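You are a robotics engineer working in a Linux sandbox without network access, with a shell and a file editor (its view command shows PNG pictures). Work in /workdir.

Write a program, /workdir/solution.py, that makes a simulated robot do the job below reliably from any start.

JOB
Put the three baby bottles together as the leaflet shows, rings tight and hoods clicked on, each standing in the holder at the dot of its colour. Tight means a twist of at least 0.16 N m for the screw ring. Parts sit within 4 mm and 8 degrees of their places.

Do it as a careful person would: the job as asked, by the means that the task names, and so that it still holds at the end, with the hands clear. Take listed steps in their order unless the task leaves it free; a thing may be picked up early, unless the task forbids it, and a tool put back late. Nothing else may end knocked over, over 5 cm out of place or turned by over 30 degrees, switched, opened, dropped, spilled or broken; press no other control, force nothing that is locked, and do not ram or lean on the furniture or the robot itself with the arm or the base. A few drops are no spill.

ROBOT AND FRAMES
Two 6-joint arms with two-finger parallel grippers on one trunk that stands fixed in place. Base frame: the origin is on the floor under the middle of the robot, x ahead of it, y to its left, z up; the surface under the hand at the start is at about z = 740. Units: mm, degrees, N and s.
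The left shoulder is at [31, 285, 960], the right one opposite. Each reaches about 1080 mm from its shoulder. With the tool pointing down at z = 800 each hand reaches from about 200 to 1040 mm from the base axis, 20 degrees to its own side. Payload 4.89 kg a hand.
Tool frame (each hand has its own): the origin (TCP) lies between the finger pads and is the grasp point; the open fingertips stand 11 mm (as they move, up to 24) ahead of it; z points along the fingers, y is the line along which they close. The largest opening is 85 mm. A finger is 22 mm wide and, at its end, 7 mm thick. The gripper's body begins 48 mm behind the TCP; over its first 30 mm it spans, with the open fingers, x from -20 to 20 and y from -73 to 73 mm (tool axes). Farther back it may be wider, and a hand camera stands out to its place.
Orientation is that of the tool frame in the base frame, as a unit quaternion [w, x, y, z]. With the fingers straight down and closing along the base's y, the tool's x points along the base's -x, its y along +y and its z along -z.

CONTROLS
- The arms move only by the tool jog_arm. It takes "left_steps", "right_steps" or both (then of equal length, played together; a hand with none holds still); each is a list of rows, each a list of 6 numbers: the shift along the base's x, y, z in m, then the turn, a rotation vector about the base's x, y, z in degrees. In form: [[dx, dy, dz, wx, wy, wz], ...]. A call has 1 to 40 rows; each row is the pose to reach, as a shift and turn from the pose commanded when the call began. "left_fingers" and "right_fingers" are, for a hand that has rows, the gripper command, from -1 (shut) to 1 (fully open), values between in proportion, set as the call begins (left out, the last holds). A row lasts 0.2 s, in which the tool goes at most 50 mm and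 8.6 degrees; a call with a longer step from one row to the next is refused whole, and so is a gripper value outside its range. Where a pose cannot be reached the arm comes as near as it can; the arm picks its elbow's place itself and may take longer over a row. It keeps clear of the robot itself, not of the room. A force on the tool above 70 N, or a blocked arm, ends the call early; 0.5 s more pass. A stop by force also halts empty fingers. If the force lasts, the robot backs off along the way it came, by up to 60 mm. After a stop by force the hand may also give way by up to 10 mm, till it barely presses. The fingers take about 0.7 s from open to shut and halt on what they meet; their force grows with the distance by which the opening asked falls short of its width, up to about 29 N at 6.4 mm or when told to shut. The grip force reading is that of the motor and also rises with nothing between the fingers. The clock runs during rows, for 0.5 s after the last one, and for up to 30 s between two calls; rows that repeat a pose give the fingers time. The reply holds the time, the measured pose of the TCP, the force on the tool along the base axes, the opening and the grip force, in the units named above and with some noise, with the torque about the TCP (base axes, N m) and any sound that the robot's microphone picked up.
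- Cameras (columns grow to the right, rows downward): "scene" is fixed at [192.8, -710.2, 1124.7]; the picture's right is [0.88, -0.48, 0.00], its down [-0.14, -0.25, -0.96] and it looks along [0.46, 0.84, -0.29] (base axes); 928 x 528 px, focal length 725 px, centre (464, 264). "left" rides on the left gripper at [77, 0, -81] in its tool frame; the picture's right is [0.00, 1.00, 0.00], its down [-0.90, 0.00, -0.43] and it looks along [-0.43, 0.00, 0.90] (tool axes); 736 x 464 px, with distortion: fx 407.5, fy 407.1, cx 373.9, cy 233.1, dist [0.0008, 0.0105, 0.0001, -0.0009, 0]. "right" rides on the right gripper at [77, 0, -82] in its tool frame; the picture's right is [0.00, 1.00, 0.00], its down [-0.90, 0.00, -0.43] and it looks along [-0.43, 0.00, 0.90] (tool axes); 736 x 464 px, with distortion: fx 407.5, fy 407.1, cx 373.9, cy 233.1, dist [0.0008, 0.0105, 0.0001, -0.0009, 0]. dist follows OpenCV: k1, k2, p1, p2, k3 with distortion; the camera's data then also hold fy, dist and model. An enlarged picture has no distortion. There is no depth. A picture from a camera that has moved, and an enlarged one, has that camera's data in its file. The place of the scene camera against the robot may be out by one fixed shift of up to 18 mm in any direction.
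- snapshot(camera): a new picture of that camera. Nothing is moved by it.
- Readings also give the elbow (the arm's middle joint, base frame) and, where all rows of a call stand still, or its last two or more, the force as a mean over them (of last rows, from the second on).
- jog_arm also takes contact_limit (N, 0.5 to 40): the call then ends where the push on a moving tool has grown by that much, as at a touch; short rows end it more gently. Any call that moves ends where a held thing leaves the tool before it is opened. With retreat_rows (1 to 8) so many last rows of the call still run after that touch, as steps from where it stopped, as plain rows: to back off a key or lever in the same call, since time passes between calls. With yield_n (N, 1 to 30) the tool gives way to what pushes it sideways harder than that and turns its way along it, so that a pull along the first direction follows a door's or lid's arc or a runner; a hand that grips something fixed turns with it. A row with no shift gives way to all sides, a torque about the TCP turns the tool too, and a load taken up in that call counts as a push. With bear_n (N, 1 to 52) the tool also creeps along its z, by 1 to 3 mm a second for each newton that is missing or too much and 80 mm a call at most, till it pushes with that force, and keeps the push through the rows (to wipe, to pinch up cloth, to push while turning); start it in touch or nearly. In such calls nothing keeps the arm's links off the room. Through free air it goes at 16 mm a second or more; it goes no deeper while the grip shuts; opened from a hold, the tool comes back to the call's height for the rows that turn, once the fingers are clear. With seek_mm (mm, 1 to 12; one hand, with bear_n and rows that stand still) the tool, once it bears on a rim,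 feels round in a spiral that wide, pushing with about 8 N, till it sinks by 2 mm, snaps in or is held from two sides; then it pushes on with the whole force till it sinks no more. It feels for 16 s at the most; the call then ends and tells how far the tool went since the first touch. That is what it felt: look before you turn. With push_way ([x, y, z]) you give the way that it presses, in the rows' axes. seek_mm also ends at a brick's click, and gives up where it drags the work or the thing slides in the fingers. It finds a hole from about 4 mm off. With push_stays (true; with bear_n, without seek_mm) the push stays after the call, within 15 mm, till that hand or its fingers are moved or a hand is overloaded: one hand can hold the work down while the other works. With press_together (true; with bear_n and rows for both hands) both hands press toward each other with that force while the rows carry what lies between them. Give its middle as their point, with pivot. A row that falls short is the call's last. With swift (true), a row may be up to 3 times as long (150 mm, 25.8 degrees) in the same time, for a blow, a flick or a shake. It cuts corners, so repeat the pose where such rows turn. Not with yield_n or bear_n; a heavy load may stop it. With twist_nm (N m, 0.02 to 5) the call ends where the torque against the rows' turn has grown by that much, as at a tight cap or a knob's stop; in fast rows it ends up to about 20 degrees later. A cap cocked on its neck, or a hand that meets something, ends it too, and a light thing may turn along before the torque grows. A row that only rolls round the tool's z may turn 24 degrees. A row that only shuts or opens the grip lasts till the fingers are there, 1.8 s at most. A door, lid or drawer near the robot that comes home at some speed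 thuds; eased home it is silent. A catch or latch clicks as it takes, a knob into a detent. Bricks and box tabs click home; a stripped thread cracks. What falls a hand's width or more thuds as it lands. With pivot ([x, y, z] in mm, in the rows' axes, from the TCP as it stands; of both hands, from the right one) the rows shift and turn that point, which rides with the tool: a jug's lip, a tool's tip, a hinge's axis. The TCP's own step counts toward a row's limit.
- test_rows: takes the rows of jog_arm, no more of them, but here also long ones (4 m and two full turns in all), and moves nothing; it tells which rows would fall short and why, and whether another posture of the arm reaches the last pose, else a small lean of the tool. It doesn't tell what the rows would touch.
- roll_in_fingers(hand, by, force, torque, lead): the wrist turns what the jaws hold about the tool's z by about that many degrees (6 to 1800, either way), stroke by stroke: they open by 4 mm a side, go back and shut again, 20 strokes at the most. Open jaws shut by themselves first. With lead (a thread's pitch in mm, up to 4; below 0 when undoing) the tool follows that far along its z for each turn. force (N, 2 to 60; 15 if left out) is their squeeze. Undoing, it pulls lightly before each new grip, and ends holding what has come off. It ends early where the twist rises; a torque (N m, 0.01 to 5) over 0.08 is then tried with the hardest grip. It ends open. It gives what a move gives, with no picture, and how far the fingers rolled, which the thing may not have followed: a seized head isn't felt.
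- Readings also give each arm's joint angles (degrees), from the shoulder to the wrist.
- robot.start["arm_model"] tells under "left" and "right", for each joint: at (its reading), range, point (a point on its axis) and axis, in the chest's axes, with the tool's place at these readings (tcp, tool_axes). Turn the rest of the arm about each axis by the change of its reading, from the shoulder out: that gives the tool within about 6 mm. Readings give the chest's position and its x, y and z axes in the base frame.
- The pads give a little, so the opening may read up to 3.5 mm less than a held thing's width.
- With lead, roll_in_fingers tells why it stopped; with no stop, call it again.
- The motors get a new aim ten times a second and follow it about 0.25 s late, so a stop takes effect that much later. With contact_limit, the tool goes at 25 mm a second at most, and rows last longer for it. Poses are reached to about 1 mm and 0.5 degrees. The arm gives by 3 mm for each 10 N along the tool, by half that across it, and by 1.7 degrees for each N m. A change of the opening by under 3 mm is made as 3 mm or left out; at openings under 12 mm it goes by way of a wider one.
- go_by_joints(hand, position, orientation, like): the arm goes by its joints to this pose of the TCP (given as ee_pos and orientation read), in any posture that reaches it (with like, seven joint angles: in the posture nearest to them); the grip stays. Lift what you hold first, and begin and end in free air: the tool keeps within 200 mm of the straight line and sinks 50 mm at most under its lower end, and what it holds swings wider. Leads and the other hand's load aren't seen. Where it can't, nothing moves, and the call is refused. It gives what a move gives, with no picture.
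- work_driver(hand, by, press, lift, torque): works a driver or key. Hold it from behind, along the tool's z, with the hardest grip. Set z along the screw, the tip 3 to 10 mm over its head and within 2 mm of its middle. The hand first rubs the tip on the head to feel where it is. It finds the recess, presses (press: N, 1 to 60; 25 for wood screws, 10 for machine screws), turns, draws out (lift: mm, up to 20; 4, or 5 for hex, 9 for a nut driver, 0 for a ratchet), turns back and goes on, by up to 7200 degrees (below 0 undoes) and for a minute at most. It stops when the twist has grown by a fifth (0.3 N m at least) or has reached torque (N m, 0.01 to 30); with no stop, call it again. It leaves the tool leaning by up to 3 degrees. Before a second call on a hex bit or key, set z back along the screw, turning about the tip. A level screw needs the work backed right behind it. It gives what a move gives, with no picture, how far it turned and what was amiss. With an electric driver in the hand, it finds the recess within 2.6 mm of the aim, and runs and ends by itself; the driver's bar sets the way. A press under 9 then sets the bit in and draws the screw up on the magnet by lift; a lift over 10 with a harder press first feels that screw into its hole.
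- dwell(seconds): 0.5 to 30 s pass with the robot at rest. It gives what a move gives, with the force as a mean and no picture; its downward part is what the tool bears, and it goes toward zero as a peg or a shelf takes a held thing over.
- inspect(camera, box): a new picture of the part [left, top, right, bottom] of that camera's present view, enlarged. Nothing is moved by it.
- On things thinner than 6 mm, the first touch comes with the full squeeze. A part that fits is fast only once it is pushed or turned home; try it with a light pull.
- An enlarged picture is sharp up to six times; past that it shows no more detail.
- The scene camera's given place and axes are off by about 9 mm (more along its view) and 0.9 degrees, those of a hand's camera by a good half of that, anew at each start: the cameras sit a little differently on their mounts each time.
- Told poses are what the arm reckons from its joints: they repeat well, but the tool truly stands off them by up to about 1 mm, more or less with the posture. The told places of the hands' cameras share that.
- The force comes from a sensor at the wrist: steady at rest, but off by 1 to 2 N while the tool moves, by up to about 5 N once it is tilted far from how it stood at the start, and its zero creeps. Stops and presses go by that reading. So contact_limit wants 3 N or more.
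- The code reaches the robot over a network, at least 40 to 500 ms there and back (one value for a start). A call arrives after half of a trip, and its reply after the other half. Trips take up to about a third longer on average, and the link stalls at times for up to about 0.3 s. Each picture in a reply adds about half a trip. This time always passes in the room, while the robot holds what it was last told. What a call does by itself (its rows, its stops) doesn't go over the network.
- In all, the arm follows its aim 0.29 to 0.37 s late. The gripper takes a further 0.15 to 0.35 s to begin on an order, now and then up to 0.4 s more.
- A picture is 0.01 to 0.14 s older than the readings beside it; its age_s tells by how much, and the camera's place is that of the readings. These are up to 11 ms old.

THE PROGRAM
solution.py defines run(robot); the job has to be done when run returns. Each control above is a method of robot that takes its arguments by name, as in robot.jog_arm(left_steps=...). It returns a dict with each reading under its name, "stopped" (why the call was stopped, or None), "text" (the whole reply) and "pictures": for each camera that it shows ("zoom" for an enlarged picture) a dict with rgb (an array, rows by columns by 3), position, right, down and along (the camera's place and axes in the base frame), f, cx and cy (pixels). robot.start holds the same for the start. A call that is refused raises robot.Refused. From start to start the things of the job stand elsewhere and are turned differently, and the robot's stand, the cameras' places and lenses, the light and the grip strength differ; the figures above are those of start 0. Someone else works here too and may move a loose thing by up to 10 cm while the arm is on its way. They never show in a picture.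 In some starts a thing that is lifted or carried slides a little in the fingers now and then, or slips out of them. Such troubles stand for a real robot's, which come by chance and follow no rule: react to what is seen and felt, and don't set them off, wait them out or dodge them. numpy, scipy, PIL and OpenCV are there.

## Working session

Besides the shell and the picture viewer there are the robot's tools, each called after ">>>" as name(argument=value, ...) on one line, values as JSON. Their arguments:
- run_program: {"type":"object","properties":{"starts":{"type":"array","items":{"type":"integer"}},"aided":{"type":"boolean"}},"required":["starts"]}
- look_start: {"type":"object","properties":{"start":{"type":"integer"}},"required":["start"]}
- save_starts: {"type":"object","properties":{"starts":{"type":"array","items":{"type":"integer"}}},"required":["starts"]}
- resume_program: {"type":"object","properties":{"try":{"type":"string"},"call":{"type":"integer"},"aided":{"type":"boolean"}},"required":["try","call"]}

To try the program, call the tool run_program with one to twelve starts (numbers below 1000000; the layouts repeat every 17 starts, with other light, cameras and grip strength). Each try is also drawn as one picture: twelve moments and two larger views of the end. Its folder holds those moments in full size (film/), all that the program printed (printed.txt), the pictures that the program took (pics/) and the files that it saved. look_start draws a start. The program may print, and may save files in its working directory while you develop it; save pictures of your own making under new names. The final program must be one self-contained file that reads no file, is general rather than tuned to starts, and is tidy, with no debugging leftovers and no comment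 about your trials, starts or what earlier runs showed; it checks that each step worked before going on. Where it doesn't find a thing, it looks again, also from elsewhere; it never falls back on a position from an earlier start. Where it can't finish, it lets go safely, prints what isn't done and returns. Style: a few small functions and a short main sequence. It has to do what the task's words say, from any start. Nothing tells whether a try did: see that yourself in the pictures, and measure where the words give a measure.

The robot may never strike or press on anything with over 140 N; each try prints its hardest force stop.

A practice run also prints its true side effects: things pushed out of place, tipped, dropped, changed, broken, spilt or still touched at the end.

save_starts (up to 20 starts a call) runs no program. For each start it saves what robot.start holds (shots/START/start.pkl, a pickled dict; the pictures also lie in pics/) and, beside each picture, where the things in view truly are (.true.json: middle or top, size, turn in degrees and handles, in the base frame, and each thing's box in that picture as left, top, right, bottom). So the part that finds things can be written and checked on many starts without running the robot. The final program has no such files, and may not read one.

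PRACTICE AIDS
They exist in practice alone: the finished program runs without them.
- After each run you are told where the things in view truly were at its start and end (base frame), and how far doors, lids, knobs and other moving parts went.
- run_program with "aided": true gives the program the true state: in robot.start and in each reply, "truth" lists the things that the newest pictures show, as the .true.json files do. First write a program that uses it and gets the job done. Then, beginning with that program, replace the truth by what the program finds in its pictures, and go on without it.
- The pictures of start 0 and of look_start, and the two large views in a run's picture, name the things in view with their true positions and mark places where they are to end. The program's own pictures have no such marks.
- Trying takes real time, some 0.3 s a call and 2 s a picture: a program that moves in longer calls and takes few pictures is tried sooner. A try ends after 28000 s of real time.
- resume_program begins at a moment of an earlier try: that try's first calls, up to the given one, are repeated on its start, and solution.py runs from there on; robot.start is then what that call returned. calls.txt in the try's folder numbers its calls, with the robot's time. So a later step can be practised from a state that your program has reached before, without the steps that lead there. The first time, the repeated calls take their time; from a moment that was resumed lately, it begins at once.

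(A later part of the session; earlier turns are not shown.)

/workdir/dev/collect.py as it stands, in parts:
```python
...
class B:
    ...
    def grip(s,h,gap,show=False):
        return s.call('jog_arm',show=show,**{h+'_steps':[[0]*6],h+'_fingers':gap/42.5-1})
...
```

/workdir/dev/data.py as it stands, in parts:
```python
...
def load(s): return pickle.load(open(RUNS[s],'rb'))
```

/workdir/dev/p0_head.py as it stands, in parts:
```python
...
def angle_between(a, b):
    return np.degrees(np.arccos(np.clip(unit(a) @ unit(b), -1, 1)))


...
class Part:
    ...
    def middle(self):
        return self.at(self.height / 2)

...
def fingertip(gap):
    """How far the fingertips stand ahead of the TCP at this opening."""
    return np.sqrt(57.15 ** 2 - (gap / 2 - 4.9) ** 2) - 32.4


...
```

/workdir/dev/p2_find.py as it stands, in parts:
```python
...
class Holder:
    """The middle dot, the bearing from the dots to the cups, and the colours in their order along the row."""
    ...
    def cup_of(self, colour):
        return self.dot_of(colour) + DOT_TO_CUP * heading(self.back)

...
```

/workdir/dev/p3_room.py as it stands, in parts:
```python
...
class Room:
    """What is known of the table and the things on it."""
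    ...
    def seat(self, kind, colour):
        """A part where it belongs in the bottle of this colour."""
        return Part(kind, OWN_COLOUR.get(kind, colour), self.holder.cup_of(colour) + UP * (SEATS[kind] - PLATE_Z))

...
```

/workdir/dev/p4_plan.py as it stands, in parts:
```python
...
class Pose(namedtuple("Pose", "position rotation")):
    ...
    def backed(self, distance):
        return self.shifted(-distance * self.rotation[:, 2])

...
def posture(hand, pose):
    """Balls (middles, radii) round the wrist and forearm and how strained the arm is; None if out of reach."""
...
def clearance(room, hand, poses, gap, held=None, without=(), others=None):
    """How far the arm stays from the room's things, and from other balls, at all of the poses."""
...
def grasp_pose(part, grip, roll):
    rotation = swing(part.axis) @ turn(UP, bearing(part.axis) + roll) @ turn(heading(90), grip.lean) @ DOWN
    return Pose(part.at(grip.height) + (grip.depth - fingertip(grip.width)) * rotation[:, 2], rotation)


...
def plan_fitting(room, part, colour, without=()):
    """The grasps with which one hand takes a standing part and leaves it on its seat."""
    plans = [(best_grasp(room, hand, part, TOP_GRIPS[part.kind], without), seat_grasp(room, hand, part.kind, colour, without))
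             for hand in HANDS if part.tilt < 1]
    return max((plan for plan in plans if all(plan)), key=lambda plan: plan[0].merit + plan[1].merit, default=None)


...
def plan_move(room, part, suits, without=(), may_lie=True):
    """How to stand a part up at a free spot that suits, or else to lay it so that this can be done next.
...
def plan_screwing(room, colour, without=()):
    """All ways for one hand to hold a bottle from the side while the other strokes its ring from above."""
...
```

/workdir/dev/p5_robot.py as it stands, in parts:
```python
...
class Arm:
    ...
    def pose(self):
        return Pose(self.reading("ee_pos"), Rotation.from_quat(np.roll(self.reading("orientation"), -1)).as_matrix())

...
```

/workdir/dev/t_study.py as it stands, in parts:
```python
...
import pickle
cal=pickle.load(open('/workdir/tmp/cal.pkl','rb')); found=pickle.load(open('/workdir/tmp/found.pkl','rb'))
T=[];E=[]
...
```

```bash
cd /workdir; cat dev/p5_robot.py; cat dev/t_util.py; cat dev/data.py
```

```text
# ---------------------------------------------------------------- moving and looking

CRUISE_Z = 880
REST = {hand: Pose(np.array([430.0, 1.07 * SHOULDERS[hand][1], 1060.0]), DOWN) for hand in HANDS}


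class Arm:
    """One arm with its gripper and camera."""

    def __init__(self, cell, hand):
        self.cell, self.room, self.hand = cell, cell.room, hand
        self.aim, self.gap, self.held = self.pose, self.reading("finger_gap"), None
        self.mount, self.white = np.zeros(6), np.zeros(2)
        self.lens = View(cell.readings["pictures"][hand], self.pose)

    def reading(self, name):
        return np.array(self.cell.readings[f"{self.hand}_{name}"], float)[()]

    @property
    def pose(self):
        return Pose(self.reading("ee_pos"), Rotation.from_quat(np.roll(self.reading("orientation"), -1)).as_matrix())

    @property
    def other(self):
        return self.cell.arms[HANDS[1 - HANDS.index(self.hand)]]

    def jog(self, poses, **options):
        """Go through the poses; tells why the move was stopped, if it was."""
        for first in range(0, len(poses), 22):
            rows = [[*(position - self.aim.position) / 1000,
                     *Rotation.from_matrix(rotation @ self.aim.rotation.T).as_rotvec(degrees=True)]
                    for position, rotation in poses[first:first + 22]]
            reply = self.cell.call("jog_arm", **{f"{self.hand}_steps": np.array(rows).tolist()}, **options)
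            self.aim = poses[first:first + 22][-1]
            if reply["stopped"] or self.error(self.aim) > 2.5:
                self.aim = self.pose
            if reply["stopped"]:
                return reply["stopped"]
        return None

    def error(self, goal):
        position, rotation = self.pose
        twist = Rotation.from_matrix(rotation @ goal.rotation.T).magnitude()
        return max(np.linalg.norm(position - goal.position), 100 * twist)

    def fingers(self, gap):
        self.jog([self.aim], **{f"{self.hand}_fingers": float(gap / 42.5 - 1)})
        self.gap = max(gap, self.reading("finger_gap"))

    def slide(self, goal, step=40.0):
        """Go straight to a pose through free air."""
        for _ in range(3):
            stopped = self.jog(between(self.hand, self.aim, goal, step) + [goal])
            if stopped:
                raise Trouble(f"the {self.hand} arm was {stopped}")
            if self.error(goal) < 2.5:
                return
        raise Trouble(f"the {self.hand} arm fell short of a pose")

    def clear(self, poses, margin):
        others = arm_shape(self.other.hand, [self.other.aim], self.other.gap)
        return clearance(self.room, self.hand, poses, self.gap, self.held, others=others) > margin

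    def lifted(self, pose, rise, pull):
        """The pose raised until hand and load are over the standing bottles, and drawn toward the shoulder."""
        points = np.vstack([gripper_shape(round(self.gap))[0]] + ([self.held.surface()] if self.held else []))
        lowest = pose.position[2] + (points @ pose.rotation[2]).min()
        inward = heading(bearing(SHOULDERS[self.hand] - pose.position))
        return pose.shifted(max(0, CRUISE_Z + rise - lowest) * UP + pull * inward)

    def route(self, start, goal):
        for rise, pull_start, pull_goal in itertools.product((0, 45, 100, 170), (0, 100), (0, 100)):
            stops = [start, self.lifted(start, rise, pull_start), self.lifted(goal, rise, pull_goal), goal]
            legs = [between(self.hand, a, b, step=20) for a, b in zip(stops, stops[1:])]
            if self.clear(legs[1], 10) and self.clear(legs[0] + legs[2], 2):
                return stops[1:]
        return None

    def travel(self, goal):
        """Go to a pose by way of the free air over the things."""
        stops = self.route(self.aim, goal)
        for via in (Pose(REST[self.hand].position + shift, DOWN) for shift in ([100, 0, 0], [0, 0, 0])):
            if stops is None:
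                there, onward = self.route(self.aim, via), self.route(via, goal)
                stops = there + onward if there and onward else None
        if stops is None:
            raise Trouble(f"no free way for the {self.hand} arm")
        for stop in stops:
            if stop is goal or not np.allclose(np.c_[stop], np.c_[self.aim], atol=0.01):
                self.slide(stop)

    def approach(self, goal, way, near, beyond=0.0, touch=7.0):
        """Come to a pose along a way, gently from `near` before it; tells by how much a touch left it short."""
        before = goal.shifted(-near * way)
        self.slide(before, step=20)
        miss = before.position - self.pose.position
        goal = goal.shifted(np.clip(miss - (miss @ way) * way, -1, 1))
        marks = np.r_[np.arange(near - 4, 7, -4), np.linspace(min(7, near - 1), -beyond, 7)]
        stopped = self.jog([goal.shifted(-mark * way) for mark in marks], contact_limit=touch)
        if stopped and "as much as was asked" not in stopped:
            raise Trouble(f"the {self.hand} arm was {stopped}")
        return (goal.position - self.pose.position) @ way

    def view(self, part=None):
        """A new picture of this hand's camera, enlarged round the part if one is given."""
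        if part is None:
            picture = self.cell.call("snapshot", camera=self.hand)["pictures"][self.hand]
        else:
            middle = self.lens.tool.carry(self.pose.take(part)).middle
            half = max(40, (part.size + 22) * self.lens.focal[0] / np.linalg.norm(middle - self.lens.position))
            limit = np.array(self.lens.light.shape[::-1]) - 1
            half = np.minimum(half * limit / limit[1], limit / 2)
            centre = np.clip(self.lens.project(middle), half, limit - half)
            box = np.r_[centre - half, centre + half].round().astype(int).tolist()
            picture = self.cell.call("inspect", camera=self.hand, box=box)["pictures"]["zoom"]
        view = View(picture, self.pose, self.mount, self.white)
        view.block_fingers(self.reading("finger_gap"))
        return view


class Cell:
    """The robot with its newest readings, and the room as it knows it."""

    def __init__(self, robot):
        self.robot, self.readings, self.room, self.sounds = robot, dict(robot.start), Room(), ""
        self.arms = {hand: Arm(self, hand) for hand in HANDS}

    def call(self, control, **arguments):
        try:
            reply = getattr(self.robot, control)(**arguments)
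        except self.robot.Refused as refusal:
            raise Trouble(f"{control} was refused: {refusal}") from refusal
        self.readings.update(reply)
        self.sounds += " ".join(line for line in reply["text"].splitlines() if line.startswith("heard"))
        return reply

    def use(self, hand, gap=85):
        """The arm to work with, its fingers opened and the other arm out of the way."""
        arm = self.arms[hand]
        if arm.other.error(REST[arm.other.hand]) > 10:
            arm.other.travel(REST[arm.other.hand])
        if abs(arm.gap - gap) > 3:
            arm.fingers(gap)
        return arm
import sys,time; sys.path.insert(0,'/workdir/dev')
import glob
for f in sorted(glob.glob('/workdir/dev/p[0-9]_*.py')): exec(compile(open(f).read(),f,'exec'))
import data
np.set_printoptions(precision=2, suppress=True, linewidth=200)
KIND={'baby bottle':'bottle','vent insert':'vent','bottle teat':'teat','screw ring':'ring','bottle hood':'hood'}
def draw(img,view,part,col=(0,255,0),scale=1,off=(0,0)):
    P,N,o=contour(part,view.position)
    for (u,v),oo in zip(view.project(P),o):
        cv2.circle(img,(int(((u-off[0]+.5)*scale-.5)*16),int(((v-off[1]+.5)*scale-.5)*16)),16,col if oo else (255,0,0),-1,cv2.LINE_AA,4)
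def crop(view,part,size=300,k=1.35,others=()):
    u,v=view.project(part.middle); r=part.size*k*view.focal[0]/((part.middle-view.position)@view.axes[2])
    s=size/2/r
    rgb=np.ascontiguousarray(view.told['rgb'][:,:,::-1])
    if 'dist' in view.told: rgb=cv2.undistort(rgb,np.vstack([np.c_[np.diag(view.focal),view.centre],[0,0,1]]),np.array(view.told['dist'],float))
    M=np.array([[s,0,-(u-r)*s+.5*s-.5],[0,s,-(v-r)*s+.5*s-.5]])
    im=cv2.warpAffine(rgb,M,(size,size),flags=cv2.INTER_CUBIC)
    for p in others: draw(im,view,p,(0,0,255),s,(u-r,v-r))
    draw(im,view,part,(0,255,0),s,(u-r,v-r)); return im
def label(im,t): cv2.putText(im,t,(3,13),0,.42,(0,0,0),3); cv2.putText(im,t,(3,13),0,.42,(255,255,255),1); return im
def sheet(tiles,cols,f='/workdir/tmp/a.jpg'):
    tiles=list(tiles)
    while len(tiles)%cols: tiles.append(tiles[0]*0)
    cv2.imwrite(f,np.vstack([np.hstack(tiles[i:i+cols]) for i in range(0,len(tiles),cols)]),[1,90])
def filepic(f):
    import json
    c=json.load(open(f[:-3]+'json')); c={k:(np.array(v) if isinstance(v,list) else v) for k,v in c.items()}
    c['rgb']=cv2.imread(f)[:,:,::-1].copy(); return c
import pickle,glob,numpy as np
RUNS={int(f.split('start')[1].split('/')[0]):f for f in sorted(glob.glob('/workdir/runs/01[12]_start*/data.pkl'))}
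def load(s): return pickle.load(open(RUNS[s],'rb'))
```

```bash
cd /workdir; cat dev/p6_job.py
```

```text
# ---------------------------------------------------------------- looking round

def overview_pose(x, y, pitch):
    return Pose(np.array([x, y, 1085.0]), turn(heading(90), -pitch) @ DOWN)


def search_holder(cell):
    """Look from one place after another until the holder's dots are seen."""
    for x, y in itertools.product((570, 660, 480), (30, -110, 200, 340, -250)):
        arm = cell.use("left" if y > 100 else "right")
        arm.travel(overview_pose(x, y, 0))
        holder = find_holder(arm.view())
        if holder:
            cell.room.holder = holder
            return
    raise Trouble("the holder was not found")


def calibrate(cell, hand):
    """Find how a hand's camera truly sits, and its white, from several views of the holder's dots."""
    arm, holder = cell.use(hand), cell.room.holder
    sightings, whites = [], []
    for azimuth, *view_from in ((-90, 16, 300, 16), (-45, 28, 390, 28), (0, 8, 300, 8), (0, 38, 320, 33),
                                (45, 12, 400, 14), (90, 30, 310, 28)):
        pose = look_pose(holder.dot, holder.back + 180 + azimuth, *view_from)
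        if posture(hand, pose):
            arm.travel(pose)
            view = arm.view()
            for dot in itertools.chain(*find_dots(view).values()):
                if np.linalg.norm(dot.place - holder.dot_of(dot.colour)) < 30:
                    sightings.append((view, dot.colour, view.project(dot.place)))
                    whites.append(arm.white + dot.white)
    if len(sightings) < 7:
        raise Trouble(f"the {hand} camera saw too little of the holder's dots")
    arm.mount, cell.room.holder = solve_mount(sightings, holder)
    arm.white = np.median(whites, axis=0)


def overview(cell, places):
    """Pictures from high over these places, which are given from the holder: ahead, to the left, pitch."""
    middle, views = cell.room.holder.cup_of(cell.room.holder.order[1]), []
    for ahead, left, pitch in places:
        pose = overview_pose(middle[0] + ahead, middle[1] + left, pitch)
        hands = [hand for hand in (HANDS if left > 0 else HANDS[::-1]) if posture(hand, pose)]
        if hands and clearance(cell.room, hands[0], [pose], 85) > 20:
            arm = cell.use(hands[0])
            arm.travel(pose)
            views.append(arm.view())
    return views


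def survey(cell):
    """Find the holder and all loose parts anew, from further places too if some are not seen."""
    room, views = cell.room, []
    usual = [(-170, -400, 0), (-100, -400, 20), (-100, -130, 20), (-170, -130, 0),
             (-170, 90, 0), (-100, 90, 20), (-100, 360, 20), (-170, 360, 0)]
    further = [(-270, 520, 0), (0, 520, 10), (0, 220, 0), (-270, 200, -10),
               (-270, -200, -10), (0, -220, 0), (0, -520, 10), (-270, -520, 0)]
    for places in (usual, further):
        views += overview(cell, places)
        room.holder = next(filter(None, map(find_holder, views[2:])), room.holder)
        if room.leaflet is None:
            room.map_out(views)
        for view, part in itertools.product(views, room.fitted()):
            view.block(part.surface())
        room.loose = find_parts(views, room.missing())
        if len(room.loose) == len(room.missing()):
            return


def sight_holder(room, view):
    """Bring the holder's place up to date from a picture that shows at least one of its dots."""
    holder = room.holder
    dots = [dot for dot in itertools.chain(*find_dots(view).values())
            if np.linalg.norm(dot.place - holder.dot_of(dot.colour)) < 10]
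    if not dots:
        raise Trouble("the holder is not where it was")
    if len(dots) > 1:
        first, *_, last = sorted(dots, key=lambda dot: holder.order.index(dot.colour))
        holder = replace(holder, back=bearing(last.place - first.place) - 90)
    room.holder = replace(holder, dot=holder.dot + np.mean([dot.place - holder.dot_of(dot.colour) for dot in dots], 0))


def look_poses(room, hand, part):
    """Two easy poses that see the part unhidden and from well apart."""
    options = []
    for azimuth, slant in itertools.product(range(0, 360, 20), (38, 22)):
        pose = look_pose(part.middle, azimuth, slant, 225 + 1.3 * part.size)
        arm, sight = posture(hand, pose), unit(pose.position + pose.rotation @ CAMERA - part.middle)
        if arm and clearance(room, hand, [pose], 85) > 15:
            free = room.distance(part.middle + np.outer(np.arange(30, 200, 12), sight), without=(part,)).min()
            options.append((pose, sight, 2.5 * min(free - part.radius, 0) - arm[2]))
    pairs = [(min(angle_between(a[1], b[1]), 62) + a[2] + b[2], a[0], b[0]) for a, b in itertools.combinations(options, 2)]
    return max(pairs, key=lambda pair: pair[0], default=(-np.inf,))


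def examine(cell, part, hand=None):
    """The exact pose of a part from two close looks."""
    room = cell.room
    looks = {name: look_poses(room, name, part) for name in HANDS}
    hand = max(HANDS, key=lambda name: looks[name][0] + 12 * (name == hand))
    if len(looks[hand]) < 3:
        raise Trouble(f"the {part} cannot be looked at")
    arm, views = cell.use(hand), []
    for pose in looks[hand][1:]:
        arm.travel(pose)
        views.append(arm.view(part))
        for other in room.loose + room.fitted():
            if (other.middle - part.middle) @ views[-1].axes[2] < -15:
                views[-1].block(other.surface())
    seen = study(part, views)
    level = min((TABLE_Z, MAT_Z), key=lambda z: abs(z - seen.foot[2]))
    if seen.tilt < 6 and abs(seen.foot[2] - level) < 4.5:
        seen = replace(seen, foot=np.r_[seen.middle[:2], level], axis=UP)
        seen = fit(seen, views, SHIFTS[:2], (2, 1.5, 1), sharp=True)
    if seen.score < 0.4 or snugness(seen, views) < 0.25:
        raise Trouble(f"the {part} is not where it was")
    room.loose = [seen if other is part else other for other in room.loose]
    return seen


def refind(part, view, motions=SHIFTS[:2]):
    """A part near its expected pose in one close picture, or None."""
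    tries = [part, fit(part, [view], motions, (6, 4))]
    seen = snuggest([fit(start, [view], motions, (2.5, 1.5, 1, 1), sharp=True) for start in tries], [view], 1)[0]
    return seen if seen.score > 0.3 and snugness(seen, [view]) > 0.25 else None


# ---------------------------------------------------------------- taking and leaving parts

TEAT_SQUEEZE = 22
# How far over its final seat a part comes to rest before it is screwed or pressed home.
PROUD = {"ring": 5.0, "hood": 1.5}


def take(cell, part, grasp):
    """Pick a part up, after a last look that it is still there."""
    arm = cell.use(grasp.hand)
    arm.travel(grasp.pose.backed(STAND_OFF))
    seen = refind(part, arm.view(part))
    if seen is None or np.linalg.norm(seen.foot - part.foot) > 4:
        raise Trouble(f"the {part} has moved")
    pose = grasp.pose.shifted(seen.foot - part.foot)
    arm.fingers(grasp.opening)
    if arm.approach(pose, pose.rotation[:, 2], near=min(part.height + 6, 60)) > 2.5:
        raise Trouble(f"the fingers met something on their way to the {part}")
    arm.fingers(TEAT_SQUEEZE if part.kind == "teat" else 0)
    if abs(arm.gap - grasp.grip.width + 1) > 6:
        raise Trouble(f"the fingers missed the {part}")
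    arm.held = arm.pose.take(seen)
    cell.room.loose.remove(part)
    arm.slide(arm.aim.backed(20), step=8)
    arm.slide(pose.backed(STAND_OFF))
    return arm


def check_hold(arm, view):
    """See that the part is in the fingers, and how; tells how far it has slid."""
    pose = arm.pose
    expected = pose.carry(arm.held)
    seen = refind(expected, view, np.c_[pose.rotation.T[:2], np.zeros((2, 3))])
    if seen is None or np.linalg.norm(seen.foot - expected.foot) > 1.5:
        free = np.vstack([SHIFTS, np.r_[0, 0, 0, pose.rotation[:, 1]]])
        starts = [expected.moved(-drop * UP, turn(pose.rotation[:, 1], tip), pose.position)
                  for drop in (0, 5, 10) for tip in (0, 12, -12)]
        tries = [refind(start, view, free) for start in starts]
        seen = next(iter(snuggest(list(filter(None, tries)), [view], 1)), None)
    if seen is None:
        raise Trouble(f"the {expected} is not in the fingers")
    arm.held = pose.take(seen)
    return max(np.linalg.norm(seen.at(h) - expected.at(h)) for h in (0, seen.height))


def pose_to_leave(arm, target):
    """The pose, close to the present one in its turn, at which the held part comes to lie as the target does."""
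    held, pose = arm.aim.carry(arm.held), arm.aim
    if angle_between(held.axis, target.axis) > 1.5:
        rotation = turn(unit(np.cross(held.axis, target.axis)), angle_between(held.axis, target.axis))
        pose = pose.turned(rotation, held.foot)
    return pose.shifted(target.foot - held.foot)


def let_go(arm, opening, back=STAND_OFF):
    arm.fingers(opening)
    arm.held, arm.aim = None, arm.pose
    arm.slide(arm.aim.backed(20), step=8)
    arm.slide(arm.aim.backed(back - 20))


def put_down(arm, grasp, target):
    """Set the held part down at a free spot."""
    arm.travel(grasp.pose.shifted(40 * UP))
    check_hold(arm, arm.view())
    arm.approach(pose_to_leave(arm, target), -UP, near=22, beyond=0.7 if target.kind == "teat" else 4, touch=3.5)
    arm.room.loose.append(arm.pose.carry(arm.held))
    let_go(arm, grasp.opening)
    return arm.room.loose[-1]


def move_part(cell, part, suits):
    """Stand a part up at a free spot that suits, or bring it a step nearer to that."""
    plan = plan_move(cell.room, part, suits)
    if plan is None:
        raise Trouble(f"no way to take the {part} and stand it up")
    return put_down(take(cell, part, plan[0]), *plan[1:])


def make_ready(cell, part, suits, hand=None):
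    """Look at a part and move it until it stands upright at a place that suits."""
    for _ in range(5):
        part = examine(cell, part, hand)
        if part.tilt == 0 and suits(part):
            return part
        part = move_part(cell, part, suits)
    raise Trouble(f"the {part} would not stand")


# ---------------------------------------------------------------- the steps of the leaflet

def lower_onto(arm, seat):
    """Lower the held part until it rests on its seat; where it catches early, try a little to the sides."""
    goal, near, soft = pose_to_leave(arm, seat), 48, seat.kind == "teat"
    for shift in [0] + [radius * heading(a + 25 * radius) for radius in (1.2, 2.4) for a in range(0, 360, 60)]:
        short = arm.approach(goal.shifted(shift), -UP, near, beyond=0.5 if soft else 3, touch=4.5)
        if short < 2.5:
            return
        near = short + 4
        arm.slide(arm.aim.shifted(4 * UP))
    raise Trouble(f"the {seat} would not go onto its seat")


def check_seated(cell, arm, seat):
    """See that a part sits straight on its seat."""
    view = arm.view(seat)
    if seat.kind == "bottle":
        view.block(replace(seat, kind="ring", foot=seat.at(10)).surface())
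    seen = refind(seat, view)
    if seen is None or np.linalg.norm(seen.foot - seat.foot) > 2.5:
        seen = examine(cell, seat, arm.hand)
        if np.linalg.norm(seen.middle - seat.middle) > 3.2 or seen.tilt > 6:
            raise Trouble(f"the {seat} does not sit right")


def fit_part(cell, kind, colour):
    """Fetch a part of this kind and set it on the bottle of this colour, or the bottle into its cup."""
    room = cell.room
    fitting = [part for part in room.loose if (part.kind, part.colour) == (kind, OWN_COLOUR.get(kind, colour))]
    if not fitting:
        raise Trouble(f"no {room.seat(kind, colour)} is to be seen")
    part = min(fitting, key=lambda p: p.tilt + np.linalg.norm(p.foot - room.holder.cup_of(colour)) / 10)
    hand = next((hand for hand in sorted(HANDS, key=lambda h: np.linalg.norm(part.foot - SHOULDERS[h]))), None)
    part = make_ready(cell, part, lambda p: plan_fitting(room, p, colour, without=(part,)), hand)
    pick, leave = plan_fitting(room, part, colour)
    arm = take(cell, part, pick)
    arm.travel(leave.pose.backed(hover_height(kind)))
    view = arm.view()
    check_hold(arm, view)
    view.block(arm.pose.carry(arm.held).surface())
    sight_holder(room, view)
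    seat = room.seat(kind, colour).moved(PROUD.get(kind, 0) * UP)
    cell.sounds = ""
    lower_onto(arm, seat)
    let_go(arm, leave.opening)
    check_seated(cell, arm, seat)
    room.built[colour].append(kind)
    return arm


def make_room_to_screw(cell, colour):
    """The best plan for screwing this ring, after moving loose parts out of the steadying hand's way."""
    room = cell.room
    for _ in range(6):
        plans = []
        for hold, stroke in plan_screwing(room, colour, without=room.loose):
            balls = arm_shape(hold.hand, [hold.pose.backed(back) for back in range(0, 141, 20)], hold.opening)
            if balls is not None:
                blocking = [p for p in room.loose if (p.distance(balls[:, :3]) - balls[:, 3]).min() < 8]
                plans.append((hold.merit - 30 * len(blocking), hold, stroke, balls, blocking))
        if not plans:
            break
        _, hold, stroke, balls, blocking = max(plans, key=lambda plan: plan[0])
        if not blocking:
            return hold, stroke
        make_ready(cell, blocking[0], lambda p: (p.distance(balls[:, :3]) - balls[:, 3]).min() > 25)
    raise Trouble(f"no room to steady the {colour} bottle")


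def steady_bottle(cell, colour, hold):
    arm, bottle = cell.use(hold.hand, hold.opening), cell.room.seat("bottle", colour)
    arm.travel(hold.pose.backed(STAND_OFF))
    seen = refind(bottle, arm.view(bottle), [np.r_[hold.pose.rotation[:, 1], 0, 0, 0]])
    if seen is None or np.linalg.norm(seen.foot - bottle.foot) > 5:
        raise Trouble(f"the {bottle} has moved")
    short = arm.approach(hold.pose.shifted(seen.foot - bottle.foot), hold.pose.rotation[:, 2], near=45)
    arm.fingers(0)
    if short > 3 or abs(arm.gap - 50) > 5:
        raise Trouble(f"the fingers missed the {bottle}")
    return arm


def stroke_ring(arm, start, step):
    """Grip the ring and turn it clockwise by one stroke; tells the degrees turned and the twist at a stop."""
    arm.slide(start)
    arm.fingers(0)
    if abs(arm.gap - TOP_GRIPS["ring"].width) > 4:
        raise Trouble("the fingers missed the ring")
    before, slack, aim = arm.pose, arm.reading("moment")[2], arm.aim
    stopped = arm.jog([aim.turned(turn(UP, -a), aim.position) for a in np.arange(step, STROKE + 1, step)],
                      bear_n=4, twist_nm=TWIST)
    turned = wrap(bearing(before.rotation[:, 0]) - bearing(arm.pose.rotation[:, 0]))
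    twist = abs(arm.reading("moment")[2] - slack) if stopped else 0
    arm.fingers(62)
    arm.aim = arm.pose
    return turned, twist


TWIST = 0.22


def screw_ring(cell, colour):
    """Screw a ring down while the other hand keeps the bottle from turning."""
    hold, stroke = make_room_to_screw(cell, colour)
    steady, ring = steady_bottle(cell, colour, hold), cell.room.seat("ring", colour)
    arm = steady.other
    arm.fingers(85)
    arm.travel(stroke.pose.backed(STAND_OFF))
    view = arm.view(ring)
    seen = snuggest(list(filter(None, (refind(ring.moved(h * UP), view) for h in (PROUD["ring"], 0)))), [view], 1)
    if not seen:
        raise Trouble(f"the {ring} is not on its bottle")
    start = stroke.pose.shifted((seen[0].foot - ring.foot) * [1, 1, 0])
    arm.fingers(stroke.opening)
    if arm.approach(start, -UP, near=30) > 3:
        raise Trouble(f"the fingers met something on their way to the {ring}")
    tight = 0
    for _ in range(16):
        turned, twist = stroke_ring(arm, start, 4.5 if tight else 7.5)
        tight = tight + 1 if twist > 0.85 * TWIST and (not tight or turned < 20) else 0
        if tight == 2:
            break
    let_go(arm, stroke.opening)
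    arm.travel(REST[arm.hand])
    let_go(steady, hold.opening)
    if tight < 2:
        raise Trouble(f"the {ring} did not come tight")


def press_hood(cell, colour):
    """Press a hood down with shut fingers until it is heard to click."""
    hood = cell.room.seat("hood", colour)
    grasp = max(filter(None, (seat_grasp(cell.room, hand, "hood", colour, (hood,)) for hand in HANDS)),
                key=lambda g: g.merit + 20 * (cell.arms[g.hand].error(REST[g.hand]) > 10))
    arm = cell.use(grasp.hand, 0)
    top = Pose(hood.at(hood.height + fingertip(0)), grasp.pose.rotation)
    arm.travel(top.backed(25))
    for force in (28, 38, 48):
        arm.approach(top, -UP, near=10, beyond=3, touch=4)
        arm.jog([arm.aim] * 8, bear_n=force)
        arm.aim = arm.pose
        arm.jog(between(arm.hand, arm.aim, top.backed(35)))
        if "snap" in cell.sounds or "click" in cell.sounds:
            return
    raise Trouble(f"the {hood} did not click")


def recover(cell):
    """Free both hands and find everything anew."""
    for arm in sorted(cell.arms.values(), key=lambda arm: -arm.aim.position[2]):
        if arm.error(REST[arm.hand]) > 10:
            let_go(arm, min(85, arm.reading("finger_gap") + 12), 60)
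            arm.travel(REST[arm.hand])
    survey(cell)


def do_step(cell, kind, colour):
    """One step of the leaflet on one bottle, tried anew after any trouble; tells whether it was done."""
    for attempt in range(6):
        try:
            if attempt:
                recover(cell)
            if kind not in cell.room.built[colour]:
                fit_part(cell, kind, colour)
            if kind == "ring":
                screw_ring(cell, colour)
            if kind == "hood":
                press_hood(cell, colour)
            return True
        except Trouble as trouble:
            print(f"{kind} of the {colour} bottle: {trouble}")
    return False


def run(robot):
    cell = Cell(robot)
    search_holder(cell)
    for hand in HANDS[::-1]:
        calibrate(cell, hand)
    survey(cell)
    colours = list(COLOURS)
    for kind in SEATS:
        for colour in list(colours):
            if not do_step(cell, kind, colour):
                print(f"Not done: the {colour} bottle, from its {kind} on.")
                colours.remove(colour)
    for arm in cell.arms.values():
        arm.travel(REST[arm.hand])
```

View /workdir/start0/pics/000_scene.png

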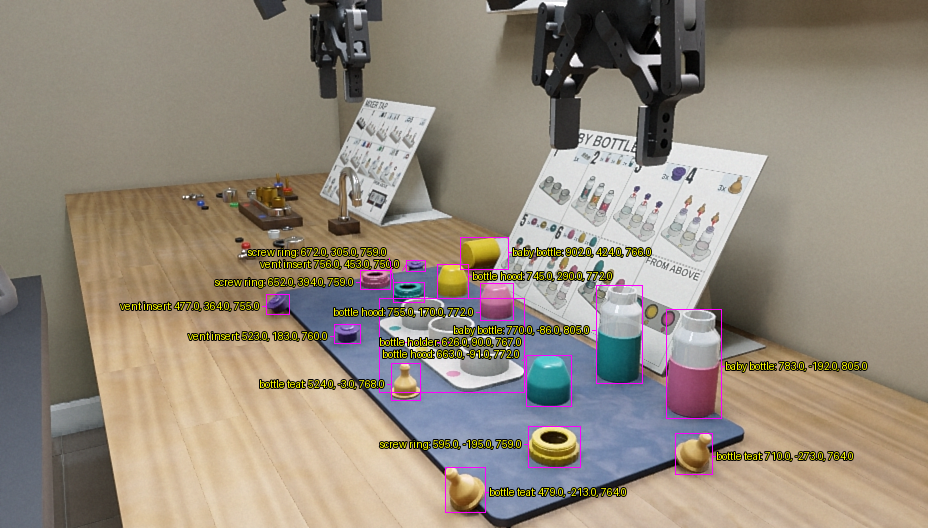

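```bash
cd /workdir; cat dev/t_room.py; ls tmp; ls shots/0 shots/0/pics; python3 -c "
import json;d=json.load(open('shots/0/pics/000_scene.true.json'));print(type(d)); print(d if isinstance(d,list) and 0 else json.dumps(d)[:1200])"
```

```text
exec(open('/workdir/dev/t_util.py').read())
import pickle
cal=pickle.load(open('/workdir/tmp/cal.pkl','rb')); T=[]; out={}
for s in data.RUNS:
    d=data.load(s)
    V=[View(l['pic'],l['pose'],*cal[s,l['hand']]) for l in d['log'] if l['tag']=='survey']
    for v in V: v.block_fingers(85)
    r=Room(); r.holder=next(filter(None,map(find_holder,V))); t0=time.time(); r.map_out(V)
    print(s,'%.1fs'%(time.time()-t0),'mat',r.mat[0],'%.1f'%bearing(r.mat[1][:,0]),r.mat[2],'leaf',r.leaflet[0],'%.1f'%bearing(r.leaflet[1][:,0]))
    out[s]=(r.mat,r.leaflet,r.bare.astype(np.float16),vars(r.holder))
    if s in(5,24,13):
      for v in V[2:5:2]:
        im=np.ascontiguousarray(v.told['rgb'][:,:,::-1]); f,R=r.leaflet
        P=[f+R@[h*np.tan(np.radians(30)),y,h] for y,h in[(-210,0),(210,0),(210,265),(-210,265)]]
        cv2.polylines(im,[v.project(np.array(P)).astype(np.int32)],1,(0,0,255))
        m,R,hf=r.mat; cv2.polylines(im,[v.project(np.array([m+R@(hf*[a,b,1]) for a,b in[(1,1),(1,-1),(-1,-1),(-1,1)]])).astype(np.int32)],1,(0,255,0))
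        im[cv2.Canny(v.open*255,50,100)>0]=(255,255,0); T.append(im)
pickle.dump(out,open('/workdir/tmp/room.pkl','wb')); sheet(T,2)
a.jpg
a.png
cal.pkl
found.pkl
h.py
room.pkl
t.py
shots/0:
pics
start.pkl

shots/0/pics:
000_left.json
000_left.png
000_left.true.json
000_right.json
000_right.png
000_right.true.json
000_scene.json
000_scene.png
000_scene.true.json
<class 'dict'>
{"time_s": 0.0, "things": [{"name": "bottle holder", "centre": [626.0, 90.0, 767.0], "size": [262.0, 96.0, 34.0], "yaw": -90.0, "tilt": 0, "foot_top_z": [750.0, 784.0], "box": [379, 298, 524, 392]}, {"name": "baby bottle", "centre": [770.0, -86.0, 805.0], "size": [52.0, 52.0, 110.0], "yaw": -132.0, "tilt": 0, "foot_top_z": [750.0, 860.0], "box": [596, 285, 642, 383]}, {"name": "vent insert", "centre": [756.0, 453.0, 750.0], "size": [34.0, 34.0, 20.0], "yaw": -101.0, "tilt": 0, "foot_top_z": [740.0, 760.0], "box": [406, 260, 425, 271]}, {"name": "bottle teat", "centre": [479.0, -213.0, 764.0], "size": [34.0, 34.0, 36.0], "yaw": 156.0, "tilt": 32, "foot_top_z": [737.0, 791.0], "box": [445, 467, 485, 512]}, {"name": "baby bottle", "centre": [902.0, 424.0, 766.0], "size": [52.0, 52.0, 110.0], "yaw": -90.0, "tilt": 90, "foot_top_z": [732.0, 800.0], "box": [460, 237, 508, 269]}, {"name": "vent insert", "centre": [477.0, 364.0, 755.0], "size": [34.0, 34.0, 20.0], "yaw": -49.0, "tilt": 29, "foot_top_z": [734.0, 775.0], "box": [266, 294, 289, 314]}, {"name": "bottle teat", "centre": [524.0, -3.0, 768.0], "size": [34.0, 34.0, 36.0], "yaw": -111.0, "tilt": 0, "foot_top_z": [750.0, 786.0], "bo
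```

```bash
cd /workdir; cat > dev/t_plan.py <<'E'
exec(open('/workdir/dev/t_util.py').read())
import pickle
found=pickle.load(open('/workdir/tmp/found.pkl','rb')); rooms=pickle.load(open('/workdir/tmp/room.pkl','rb'))
def mkroom(s):
    r=Room(); r.mat,r.leaflet,b,h=rooms[s]; r.bare=b.astype(np.float32); r.holder=Holder(**h)
    r.loose=[]
    for v in found[s]:
        p=Part(**v)
        if p.tilt<10: p=replace(p,axis=UP.copy(),foot=np.r_[p.middle[:2],min((740.,750.),key=lambda z:abs(z-p.foot[2]))])
        r.loose.append(p)
    return r
def g(x): return '%s lean%d h%g op%d m%.0f tilt%.0f'%(x.hand[0],x.grip.lean,x.grip.height,x.opening,x.merit,angle_between(x.pose.rotation[:,2],-UP)) if x.grip else '%s m%.0f'%(x.hand[0],x.merit)
if __name__=='__main__':
  for s in map(int,sys.argv[1:]):
    room=mkroom(s); print('== start',s,'holder',room.holder.dot,'%.0f'%room.holder.back,room.holder.order)
    for kind in SEATS:
        for colour in COLOURS:
            t0=time.process_time()
            part=min([p for p in room.loose if (p.kind,p.colour)==(kind,OWN_COLOUR.get(kind,colour))],key=lambda p: p.tilt + np.linalg.norm(p.foot - room.holder.cup_of(colour)) / 10)
            txt='%-13s %s t%2.0f '%(part,part.foot.round(),part.tilt)
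            for k in range(4):
                plan=plan_fitting(room,part,colour)
                if plan: txt+=' | fit '+g(plan[0])+' -> m%.0f'%plan[1].merit; break
                mv=plan_move(room,part,lambda p:plan_fitting(room,p,colour,without=(part,)))
                if not mv: txt+=' | NO PLAN'; break
                txt+=' | move '+g(mv[0])+' -> %s t%.0f m%.0f'%(mv[2].foot.round(),mv[2].tilt,mv[1].merit)
                room.loose.remove(part); part=mv[2]; room.loose.append(part)
            room.loose.remove(part); room.built[colour].append(kind)
            if kind=='ring':
                pl=list(plan_screwing(room,colour,without=room.loose)); pf=list(plan_screwing(room,colour))
                txt+=' | screw %d/%d'%(len(pf),len(pl))+(' best %s'%g(max(pf or pl,key=lambda p:p[0].merit)[0]) if pl else '')
            print(txt,'%.1fs'%(time.process_time()-t0))
E
timeout 550 python3 dev/t_plan.py 0 20
```

```text
== start 0 holder [591.35  89.45 756.  ] 0 ('pink', 'yellow', 'teal')
teal bottle   [770. -86. 750.] t 0  | fit r lean0 h74 op67 m12 tilt0 -> m11 0.1s
yellow bottle [846. 424. 767.] t90  | move l lean-90 h38 op70 m12 tilt0 -> [ 557. -357.  766.] t90 m1 | move r lean-35 h72 op67 m3 tilt55 -> [752.  63. 750.] t0 m6 | fit l lean0 h74 op67 m12 tilt0 -> m6 2.7s
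pink bottle   [ 783. -192.  750.] t 0  | fit r lean0 h74 op67 m12 tilt0 -> m6 0.0s
vent          [523. 183. 750.] t 0  | NO PLAN 13.3s
vent          [473. 365. 744.] t16  | NO PLAN 17.0s
vent          [755. 448. 746.] t24  | NO PLAN 13.2s
teat          [524.  -3. 750.] t 0  | fit l lean0 h8 op43 m8 tilt0 -> m7 0.1s
teat          [ 490. -210.  750.] t 0  | fit l lean0 h8 op43 m8 tilt0 -> m7 0.1s
teat          [ 711. -266.  747.] t26  | move r lean0 h8 op43 m2 tilt26 -> [752.  63. 750.] t0 m8 | fit r lean0 h8 op43 m8 tilt0 -> m6 1.3s
teal ring     [672. 304. 750.] t 0  | fit l lean0 h6 op68 m9 tilt0 -> m12 | screw 0/0 0.4s
yellow ring   [ 596. -196.  750.] t 0  | fit l lean0 h6 op68 m9 tilt0 -> m11 | screw 0/0 0.2s
pink ring     [652. 394. 750.] t 0  | fit l lean0 h6 op68 m9 tilt0 -> m11 | screw 0/0 0.3s
teal hood     [663. -91. 750.] t 0  | fit l lean0 h11 op68 m9 tilt0 -> m12 0.1s
yellow hood   [745. 289. 750.] t 0  | fit l lean0 h11 op68 m12 tilt0 -> m11 0.0s
pink hood     [755. 169. 750.] t 0  | fit l lean0 h11 op68 m10 tilt0 -> m11 0.0s
== start 20 holder [736.66  74.94 756.  ] -257 ('pink', 'yellow', 'teal')
teal bottle   [833. -62. 750.] t 0  | fit r lean0 h74 op67 m11 tilt0 -> m9 0.0s
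yellow bottle [899. 461. 767.] t91  | move l lean-115 h38 op70 m-1 tilt28 -> [ 711. -285.  766.] t90 m1 | move r lean-50 h72 op67 m4 tilt40 -> [806.  -3. 750.] t0 m3 | fit r lean0 h74 op67 m10 tilt0 -> m2 1.3s
pink bottle   [ 835. -172.  750.] t 0  | move r lean0 h74 op67 m12 tilt0 -> [806.  -3. 750.] t0 m10 | fit l lean0 h74 op67 m10 tilt0 -> m3 1.3s
vent          [550. 168. 750.] t 0  | NO PLAN 11.4s
vent          [585. 312. 750.] t 0  | NO PLAN 15.7s
vent          [781. 440. 751.] t18  | NO PLAN 14.1s
teat          [641. -10. 750.] t 0  | fit r lean0 h8 op43 m8 tilt0 -> m5 0.1s
teat          [650. -81. 750.] t 0  | fit l lean0 h8 op43 m8 tilt0 -> m3 0.1s
teat          [564. -21. 750.] t 0  | fit l lean0 h8 op43 m8 tilt0 -> m3 0.1s
teal ring     [677. 295. 750.] t 0  | fit l lean0 h6 op68 m9 tilt0 -> m7 | screw 0/0 0.5s
yellow ring   [ 680. -202.  750.] t 0  | fit r lean0 h6 op68 m9 tilt0 -> m6 | screw 0/0 0.3s
pink ring     [673. 452. 750.] t 0  | fit l lean0 h6 op68 m9 tilt0 -> m7 | screw 0/0 0.2s
teal hood     [729. -85. 750.] t 0  | fit r lean0 h11 op68 m12 tilt0 -> m9 0.0s
yellow hood   [828. 324. 750.] t 0  | fit l lean0 h11 op68 m12 tilt0 -> m7 0.0s
pink hood     [774. 229. 750.] t 0  | fit l lean0 h11 op68 m11 tilt0 -> m7 0.0s
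```

```bash
cd /workdir; cat > tmp/t.py <<'E'
import sys; sys.argv=sys.argv[:1]
exec(open('/workdir/dev/t_plan.py').read())
room=mkroom(0); room.loose=[]
for c in COLOURS: room.built[c]=['bottle','vent','teat','ring']
for colour in ['yellow','teal']:
  bottle, ring = room.seat("bottle", colour), room.seat("ring", colour)
  for steady,turner in (HANDS,HANDS[::-1]):
    for side, offset, lean in itertools.product((0, 180), (0, 15, -15, 30, -30), (65,)):
        roll = room.holder.back + side + offset
        for sg in (-1,1):
            hold = grasp_pose(bottle, Grip(62, fingertip(52) - 10, sg*lean, 52), roll)
            if hold.rotation[2,0]>0: continue
            way_in = [hold.backed(back) for back in (0, 20, 45, 70, STAND_OFF)]
            ps=posture(steady,hold)
            print(colour,steady,side,offset,sg,'z',hold.rotation[:,2],'x',hold.rotation[:,0],hold.position,None if ps is None else round(ps[2]),'%.1f'%clearance(room, steady, way_in, 68))
E
python3 tmp/t.py; ls runs; cat runs/008_start*/calls.txt | cut -c1-200 | head -40
```

```text
yellow left 0 0 -1 z [ 0.91  0.   -0.42] x [-0.42 -0.   -0.91] [627.29  89.56 822.23] 11 8.0
yellow left 0 15 -1 z [ 0.87  0.24 -0.42] x [-0.41 -0.11 -0.91] [627.6   87.22 822.23] 12 -1.5
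yellow left 0 -15 -1 z [ 0.88 -0.23 -0.42] x [-0.41  0.11 -0.91] [627.59  91.91 822.23] 11 -1.5
yellow left 0 30 -1 z [ 0.78  0.46 -0.42] x [-0.37 -0.21 -0.91] [628.52  85.03 822.23] 15 -15.0
yellow left 0 -30 -1 z [ 0.79 -0.45 -0.42] x [-0.37  0.21 -0.91] [628.49  94.1  822.23] 11 -15.0
yellow left 180 0 -1 z [-0.91 -0.   -0.42] x [ 0.42  0.   -0.91] [645.41  89.62 822.23] None -inf
yellow left 180 15 -1 z [-0.87 -0.24 -0.42] x [ 0.41  0.11 -0.91] [645.1   91.96 822.23] None -inf
yellow left 180 -15 -1 z [-0.88  0.23 -0.42] x [ 0.41 -0.11 -0.91] [645.11  87.27 822.23] None -inf
yellow left 180 30 -1 z [-0.78 -0.46 -0.42] x [ 0.37  0.21 -0.91] [644.19  94.14 822.23] None -inf
yellow left 180 -30 -1 z [-0.79  0.45 -0.42] x [ 0.37 -0.21 -0.91] [644.21  85.08 822.23] None -inf
yellow right 0 0 -1 z [ 0.91  0.   -0.42] x [-0.42 -0.   -0.91] [627.29  89.56 822.23] 12 8.0
yellow right 0 15 -1 z [ 0.87  0.24 -0.42] x [-0.41 -0.11 -0.91] [627.6   87.22 822.23] 11 -1.5
yellow right 0 -15 -1 z [ 0.88 -0.23 -0.42] x [-0.41  0.11 -0.91] [627.59  91.91 822.23] 13 -1.5
yellow right 0 30 -1 z [ 0.78  0.46 -0.42] x [-0.37 -0.21 -0.91] [628.52  85.03 822.23] 11 -15.0
yellow right 0 -30 -1 z [ 0.79 -0.45 -0.42] x [-0.37  0.21 -0.91] [628.49  94.1  822.23] 18 -15.0
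yellow right 180 0 -1 z [-0.91 -0.   -0.42] x [ 0.42  0.   -0.91] [645.41  89.62 822.23] None -inf
yellow right 180 15 -1 z [-0.87 -0.24 -0.42] x [ 0.41  0.11 -0.91] [645.1   91.96 822.23] None -inf
yellow right 180 -15 -1 z [-0.88  0.23 -0.42] x [ 0.41 -0.11 -0.91] [645.11  87.27 822.23] None -inf
yellow right 180 30 -1 z [-0.78 -0.46 -0.42] x [ 0.37  0.21 -0.91] [644.19  94.14 822.23] None -inf
yellow right 180 -30 -1 z [-0.79  0.45 -0.42] x [ 0.37 -0.21 -0.91] [644.21  85.08 822.23] None -inf
teal left 0 0 -1 z [ 0.91  0.   -0.42] x [-0.42 -0.   -0.91] [627.03 175.56 822.23] 11 8.0
teal left 0 15 -1 z [ 0.87  0.24 -0.42] x [-0.41 -0.11 -0.91] [627.34 173.22 822.23] 12 -1.5
teal left 0 -15 -1 z [ 0.88 -0.23 -0.42] x [-0.41  0.11 -0.91] [627.33 177.91 822.23] 11 8.0
teal left 0 30 -1 z [ 0.78  0.46 -0.42] x [-0.37 -0.21 -0.91] [628.26 171.03 822.23] 13 -15.0
teal left 0 -30 -1 z [ 0.79 -0.45 -0.42] x [-0.37  0.21 -0.91] [628.23 180.1  822.23] 11 8.0
teal left 180 0 -1 z [-0.91 -0.   -0.42] x [ 0.42  0.   -0.91] [645.16 175.62 822.23] None -inf
teal left 180 15 -1 z [-0.87 -0.24 -0.42] x [ 0.41  0.11 -0.91] [644.84 177.96 822.23] None -inf
teal left 180 -15 -1 z [-0.88  0.23 -0.42] x [ 0.41 -0.11 -0.91] [644.85 173.27 822.23] None -inf
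teal left 180 30 -1 z [-0.78 -0.46 -0.42] x [ 0.37  0.21 -0.91] [643.93 180.14 822.23] None -inf
teal left 180 -30 -1 z [-0.79  0.45 -0.42] x [ 0.37 -0.21 -0.91] [643.95 171.08 822.23] None -inf
teal right 0 0 -1 z [ 0.91  0.   -0.42] x [-0.42 -0.   -0.91] [627.03 175.56 822.23] 12 8.0
teal right 0 15 -1 z [ 0.87  0.24 -0.42] x [-0.41 -0.11 -0.91] [627.34 173.22 822.23] 11 -1.5
teal right 0 -15 -1 z [ 0.88 -0.23 -0.42] x [-0.41  0.11 -0.91] [627.33 177.91 822.23] 15 8.0
teal right 0 30 -1 z [ 0.78  0.46 -0.42] x [-0.37 -0.21 -0.91] [628.26 171.03 822.23] 11 -15.0
teal right 0 -30 -1 z [ 0.79 -0.45 -0.42] x [-0.37  0.21 -0.91] [628.23 180.1  822.23] 18 8.0
teal right 180 0 -1 z [-0.91 -0.   -0.42] x [ 0.42  0.   -0.91] [645.16 175.62 822.23] None -inf
teal right 180 15 -1 z [-0.87 -0.24 -0.42] x [ 0.41  0.11 -0.91] [644.84 177.96 822.23] None -inf
teal right 180 -15 -1 z [-0.88  0.23 -0.42] x [ 0.41 -0.11 -0.91] [644.85 173.27 822.23] None -inf
teal right 180 30 -1 z [-0.78 -0.46 -0.42] x [ 0.37  0.21 -0.91] [643.93 180.14 822.23] None -inf
teal right 180 -30 -1 z [-0.79  0.45 -0.42] x [ 0.37 -0.21 -0.91] [643.95 171.08 822.23] None -inf
002_start0
003_start0
004_start0
005_start0
006_start8
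007_start8
008_start8
009_start8
010_start8
011_start0
011_start13
011_start5
011_start6
012_start19
012_start20
012_start24
012_start26
012_start28
012_start29
013_start8
1 1.9 s jog_arm
2 2.9 s jog_arm
3 5.0 s jog_arm
4 6.3 s jog_arm
5 7.9 s jog_arm
6 10.1 s jog_arm
7 11.6 s jog_arm
8 11.7 s snapshot
9 13.7 s jog_arm
10 15.4 s jog_arm
11 15.4 s snapshot
12 17.8 s jog_arm
13 35.2 s jog_arm
14 36.3 s dwell
15 36.4 s snapshot
16 36.5 s inspect
17 40.5 s jog_arm
18 41.6 s dwell
19 43.6 s jog_arm
20 44.8 s jog_arm
21 44.9 s snapshot
22 48.7 s jog_arm
23 49.6 s jog_arm
24 52.4 s jog_arm
25 53.7 s jog_arm
26 55.0 s jog_arm
27 56.5 s jog_arm
28 58.1 s jog_arm
29 58.1 s snapshot
30 60.0 s jog_arm
31 61.0 s jog_arm
32 61.9 s jog_arm
33 62.8 s jog_arm
34 62.9 s snapshot
35 64.8 s jog_arm
36 64.8 s snapshot
37 65.0 s inspect
38 66.3 s jog_arm
39 67.4 s jog_arm
40 67.5 s snapshot
```

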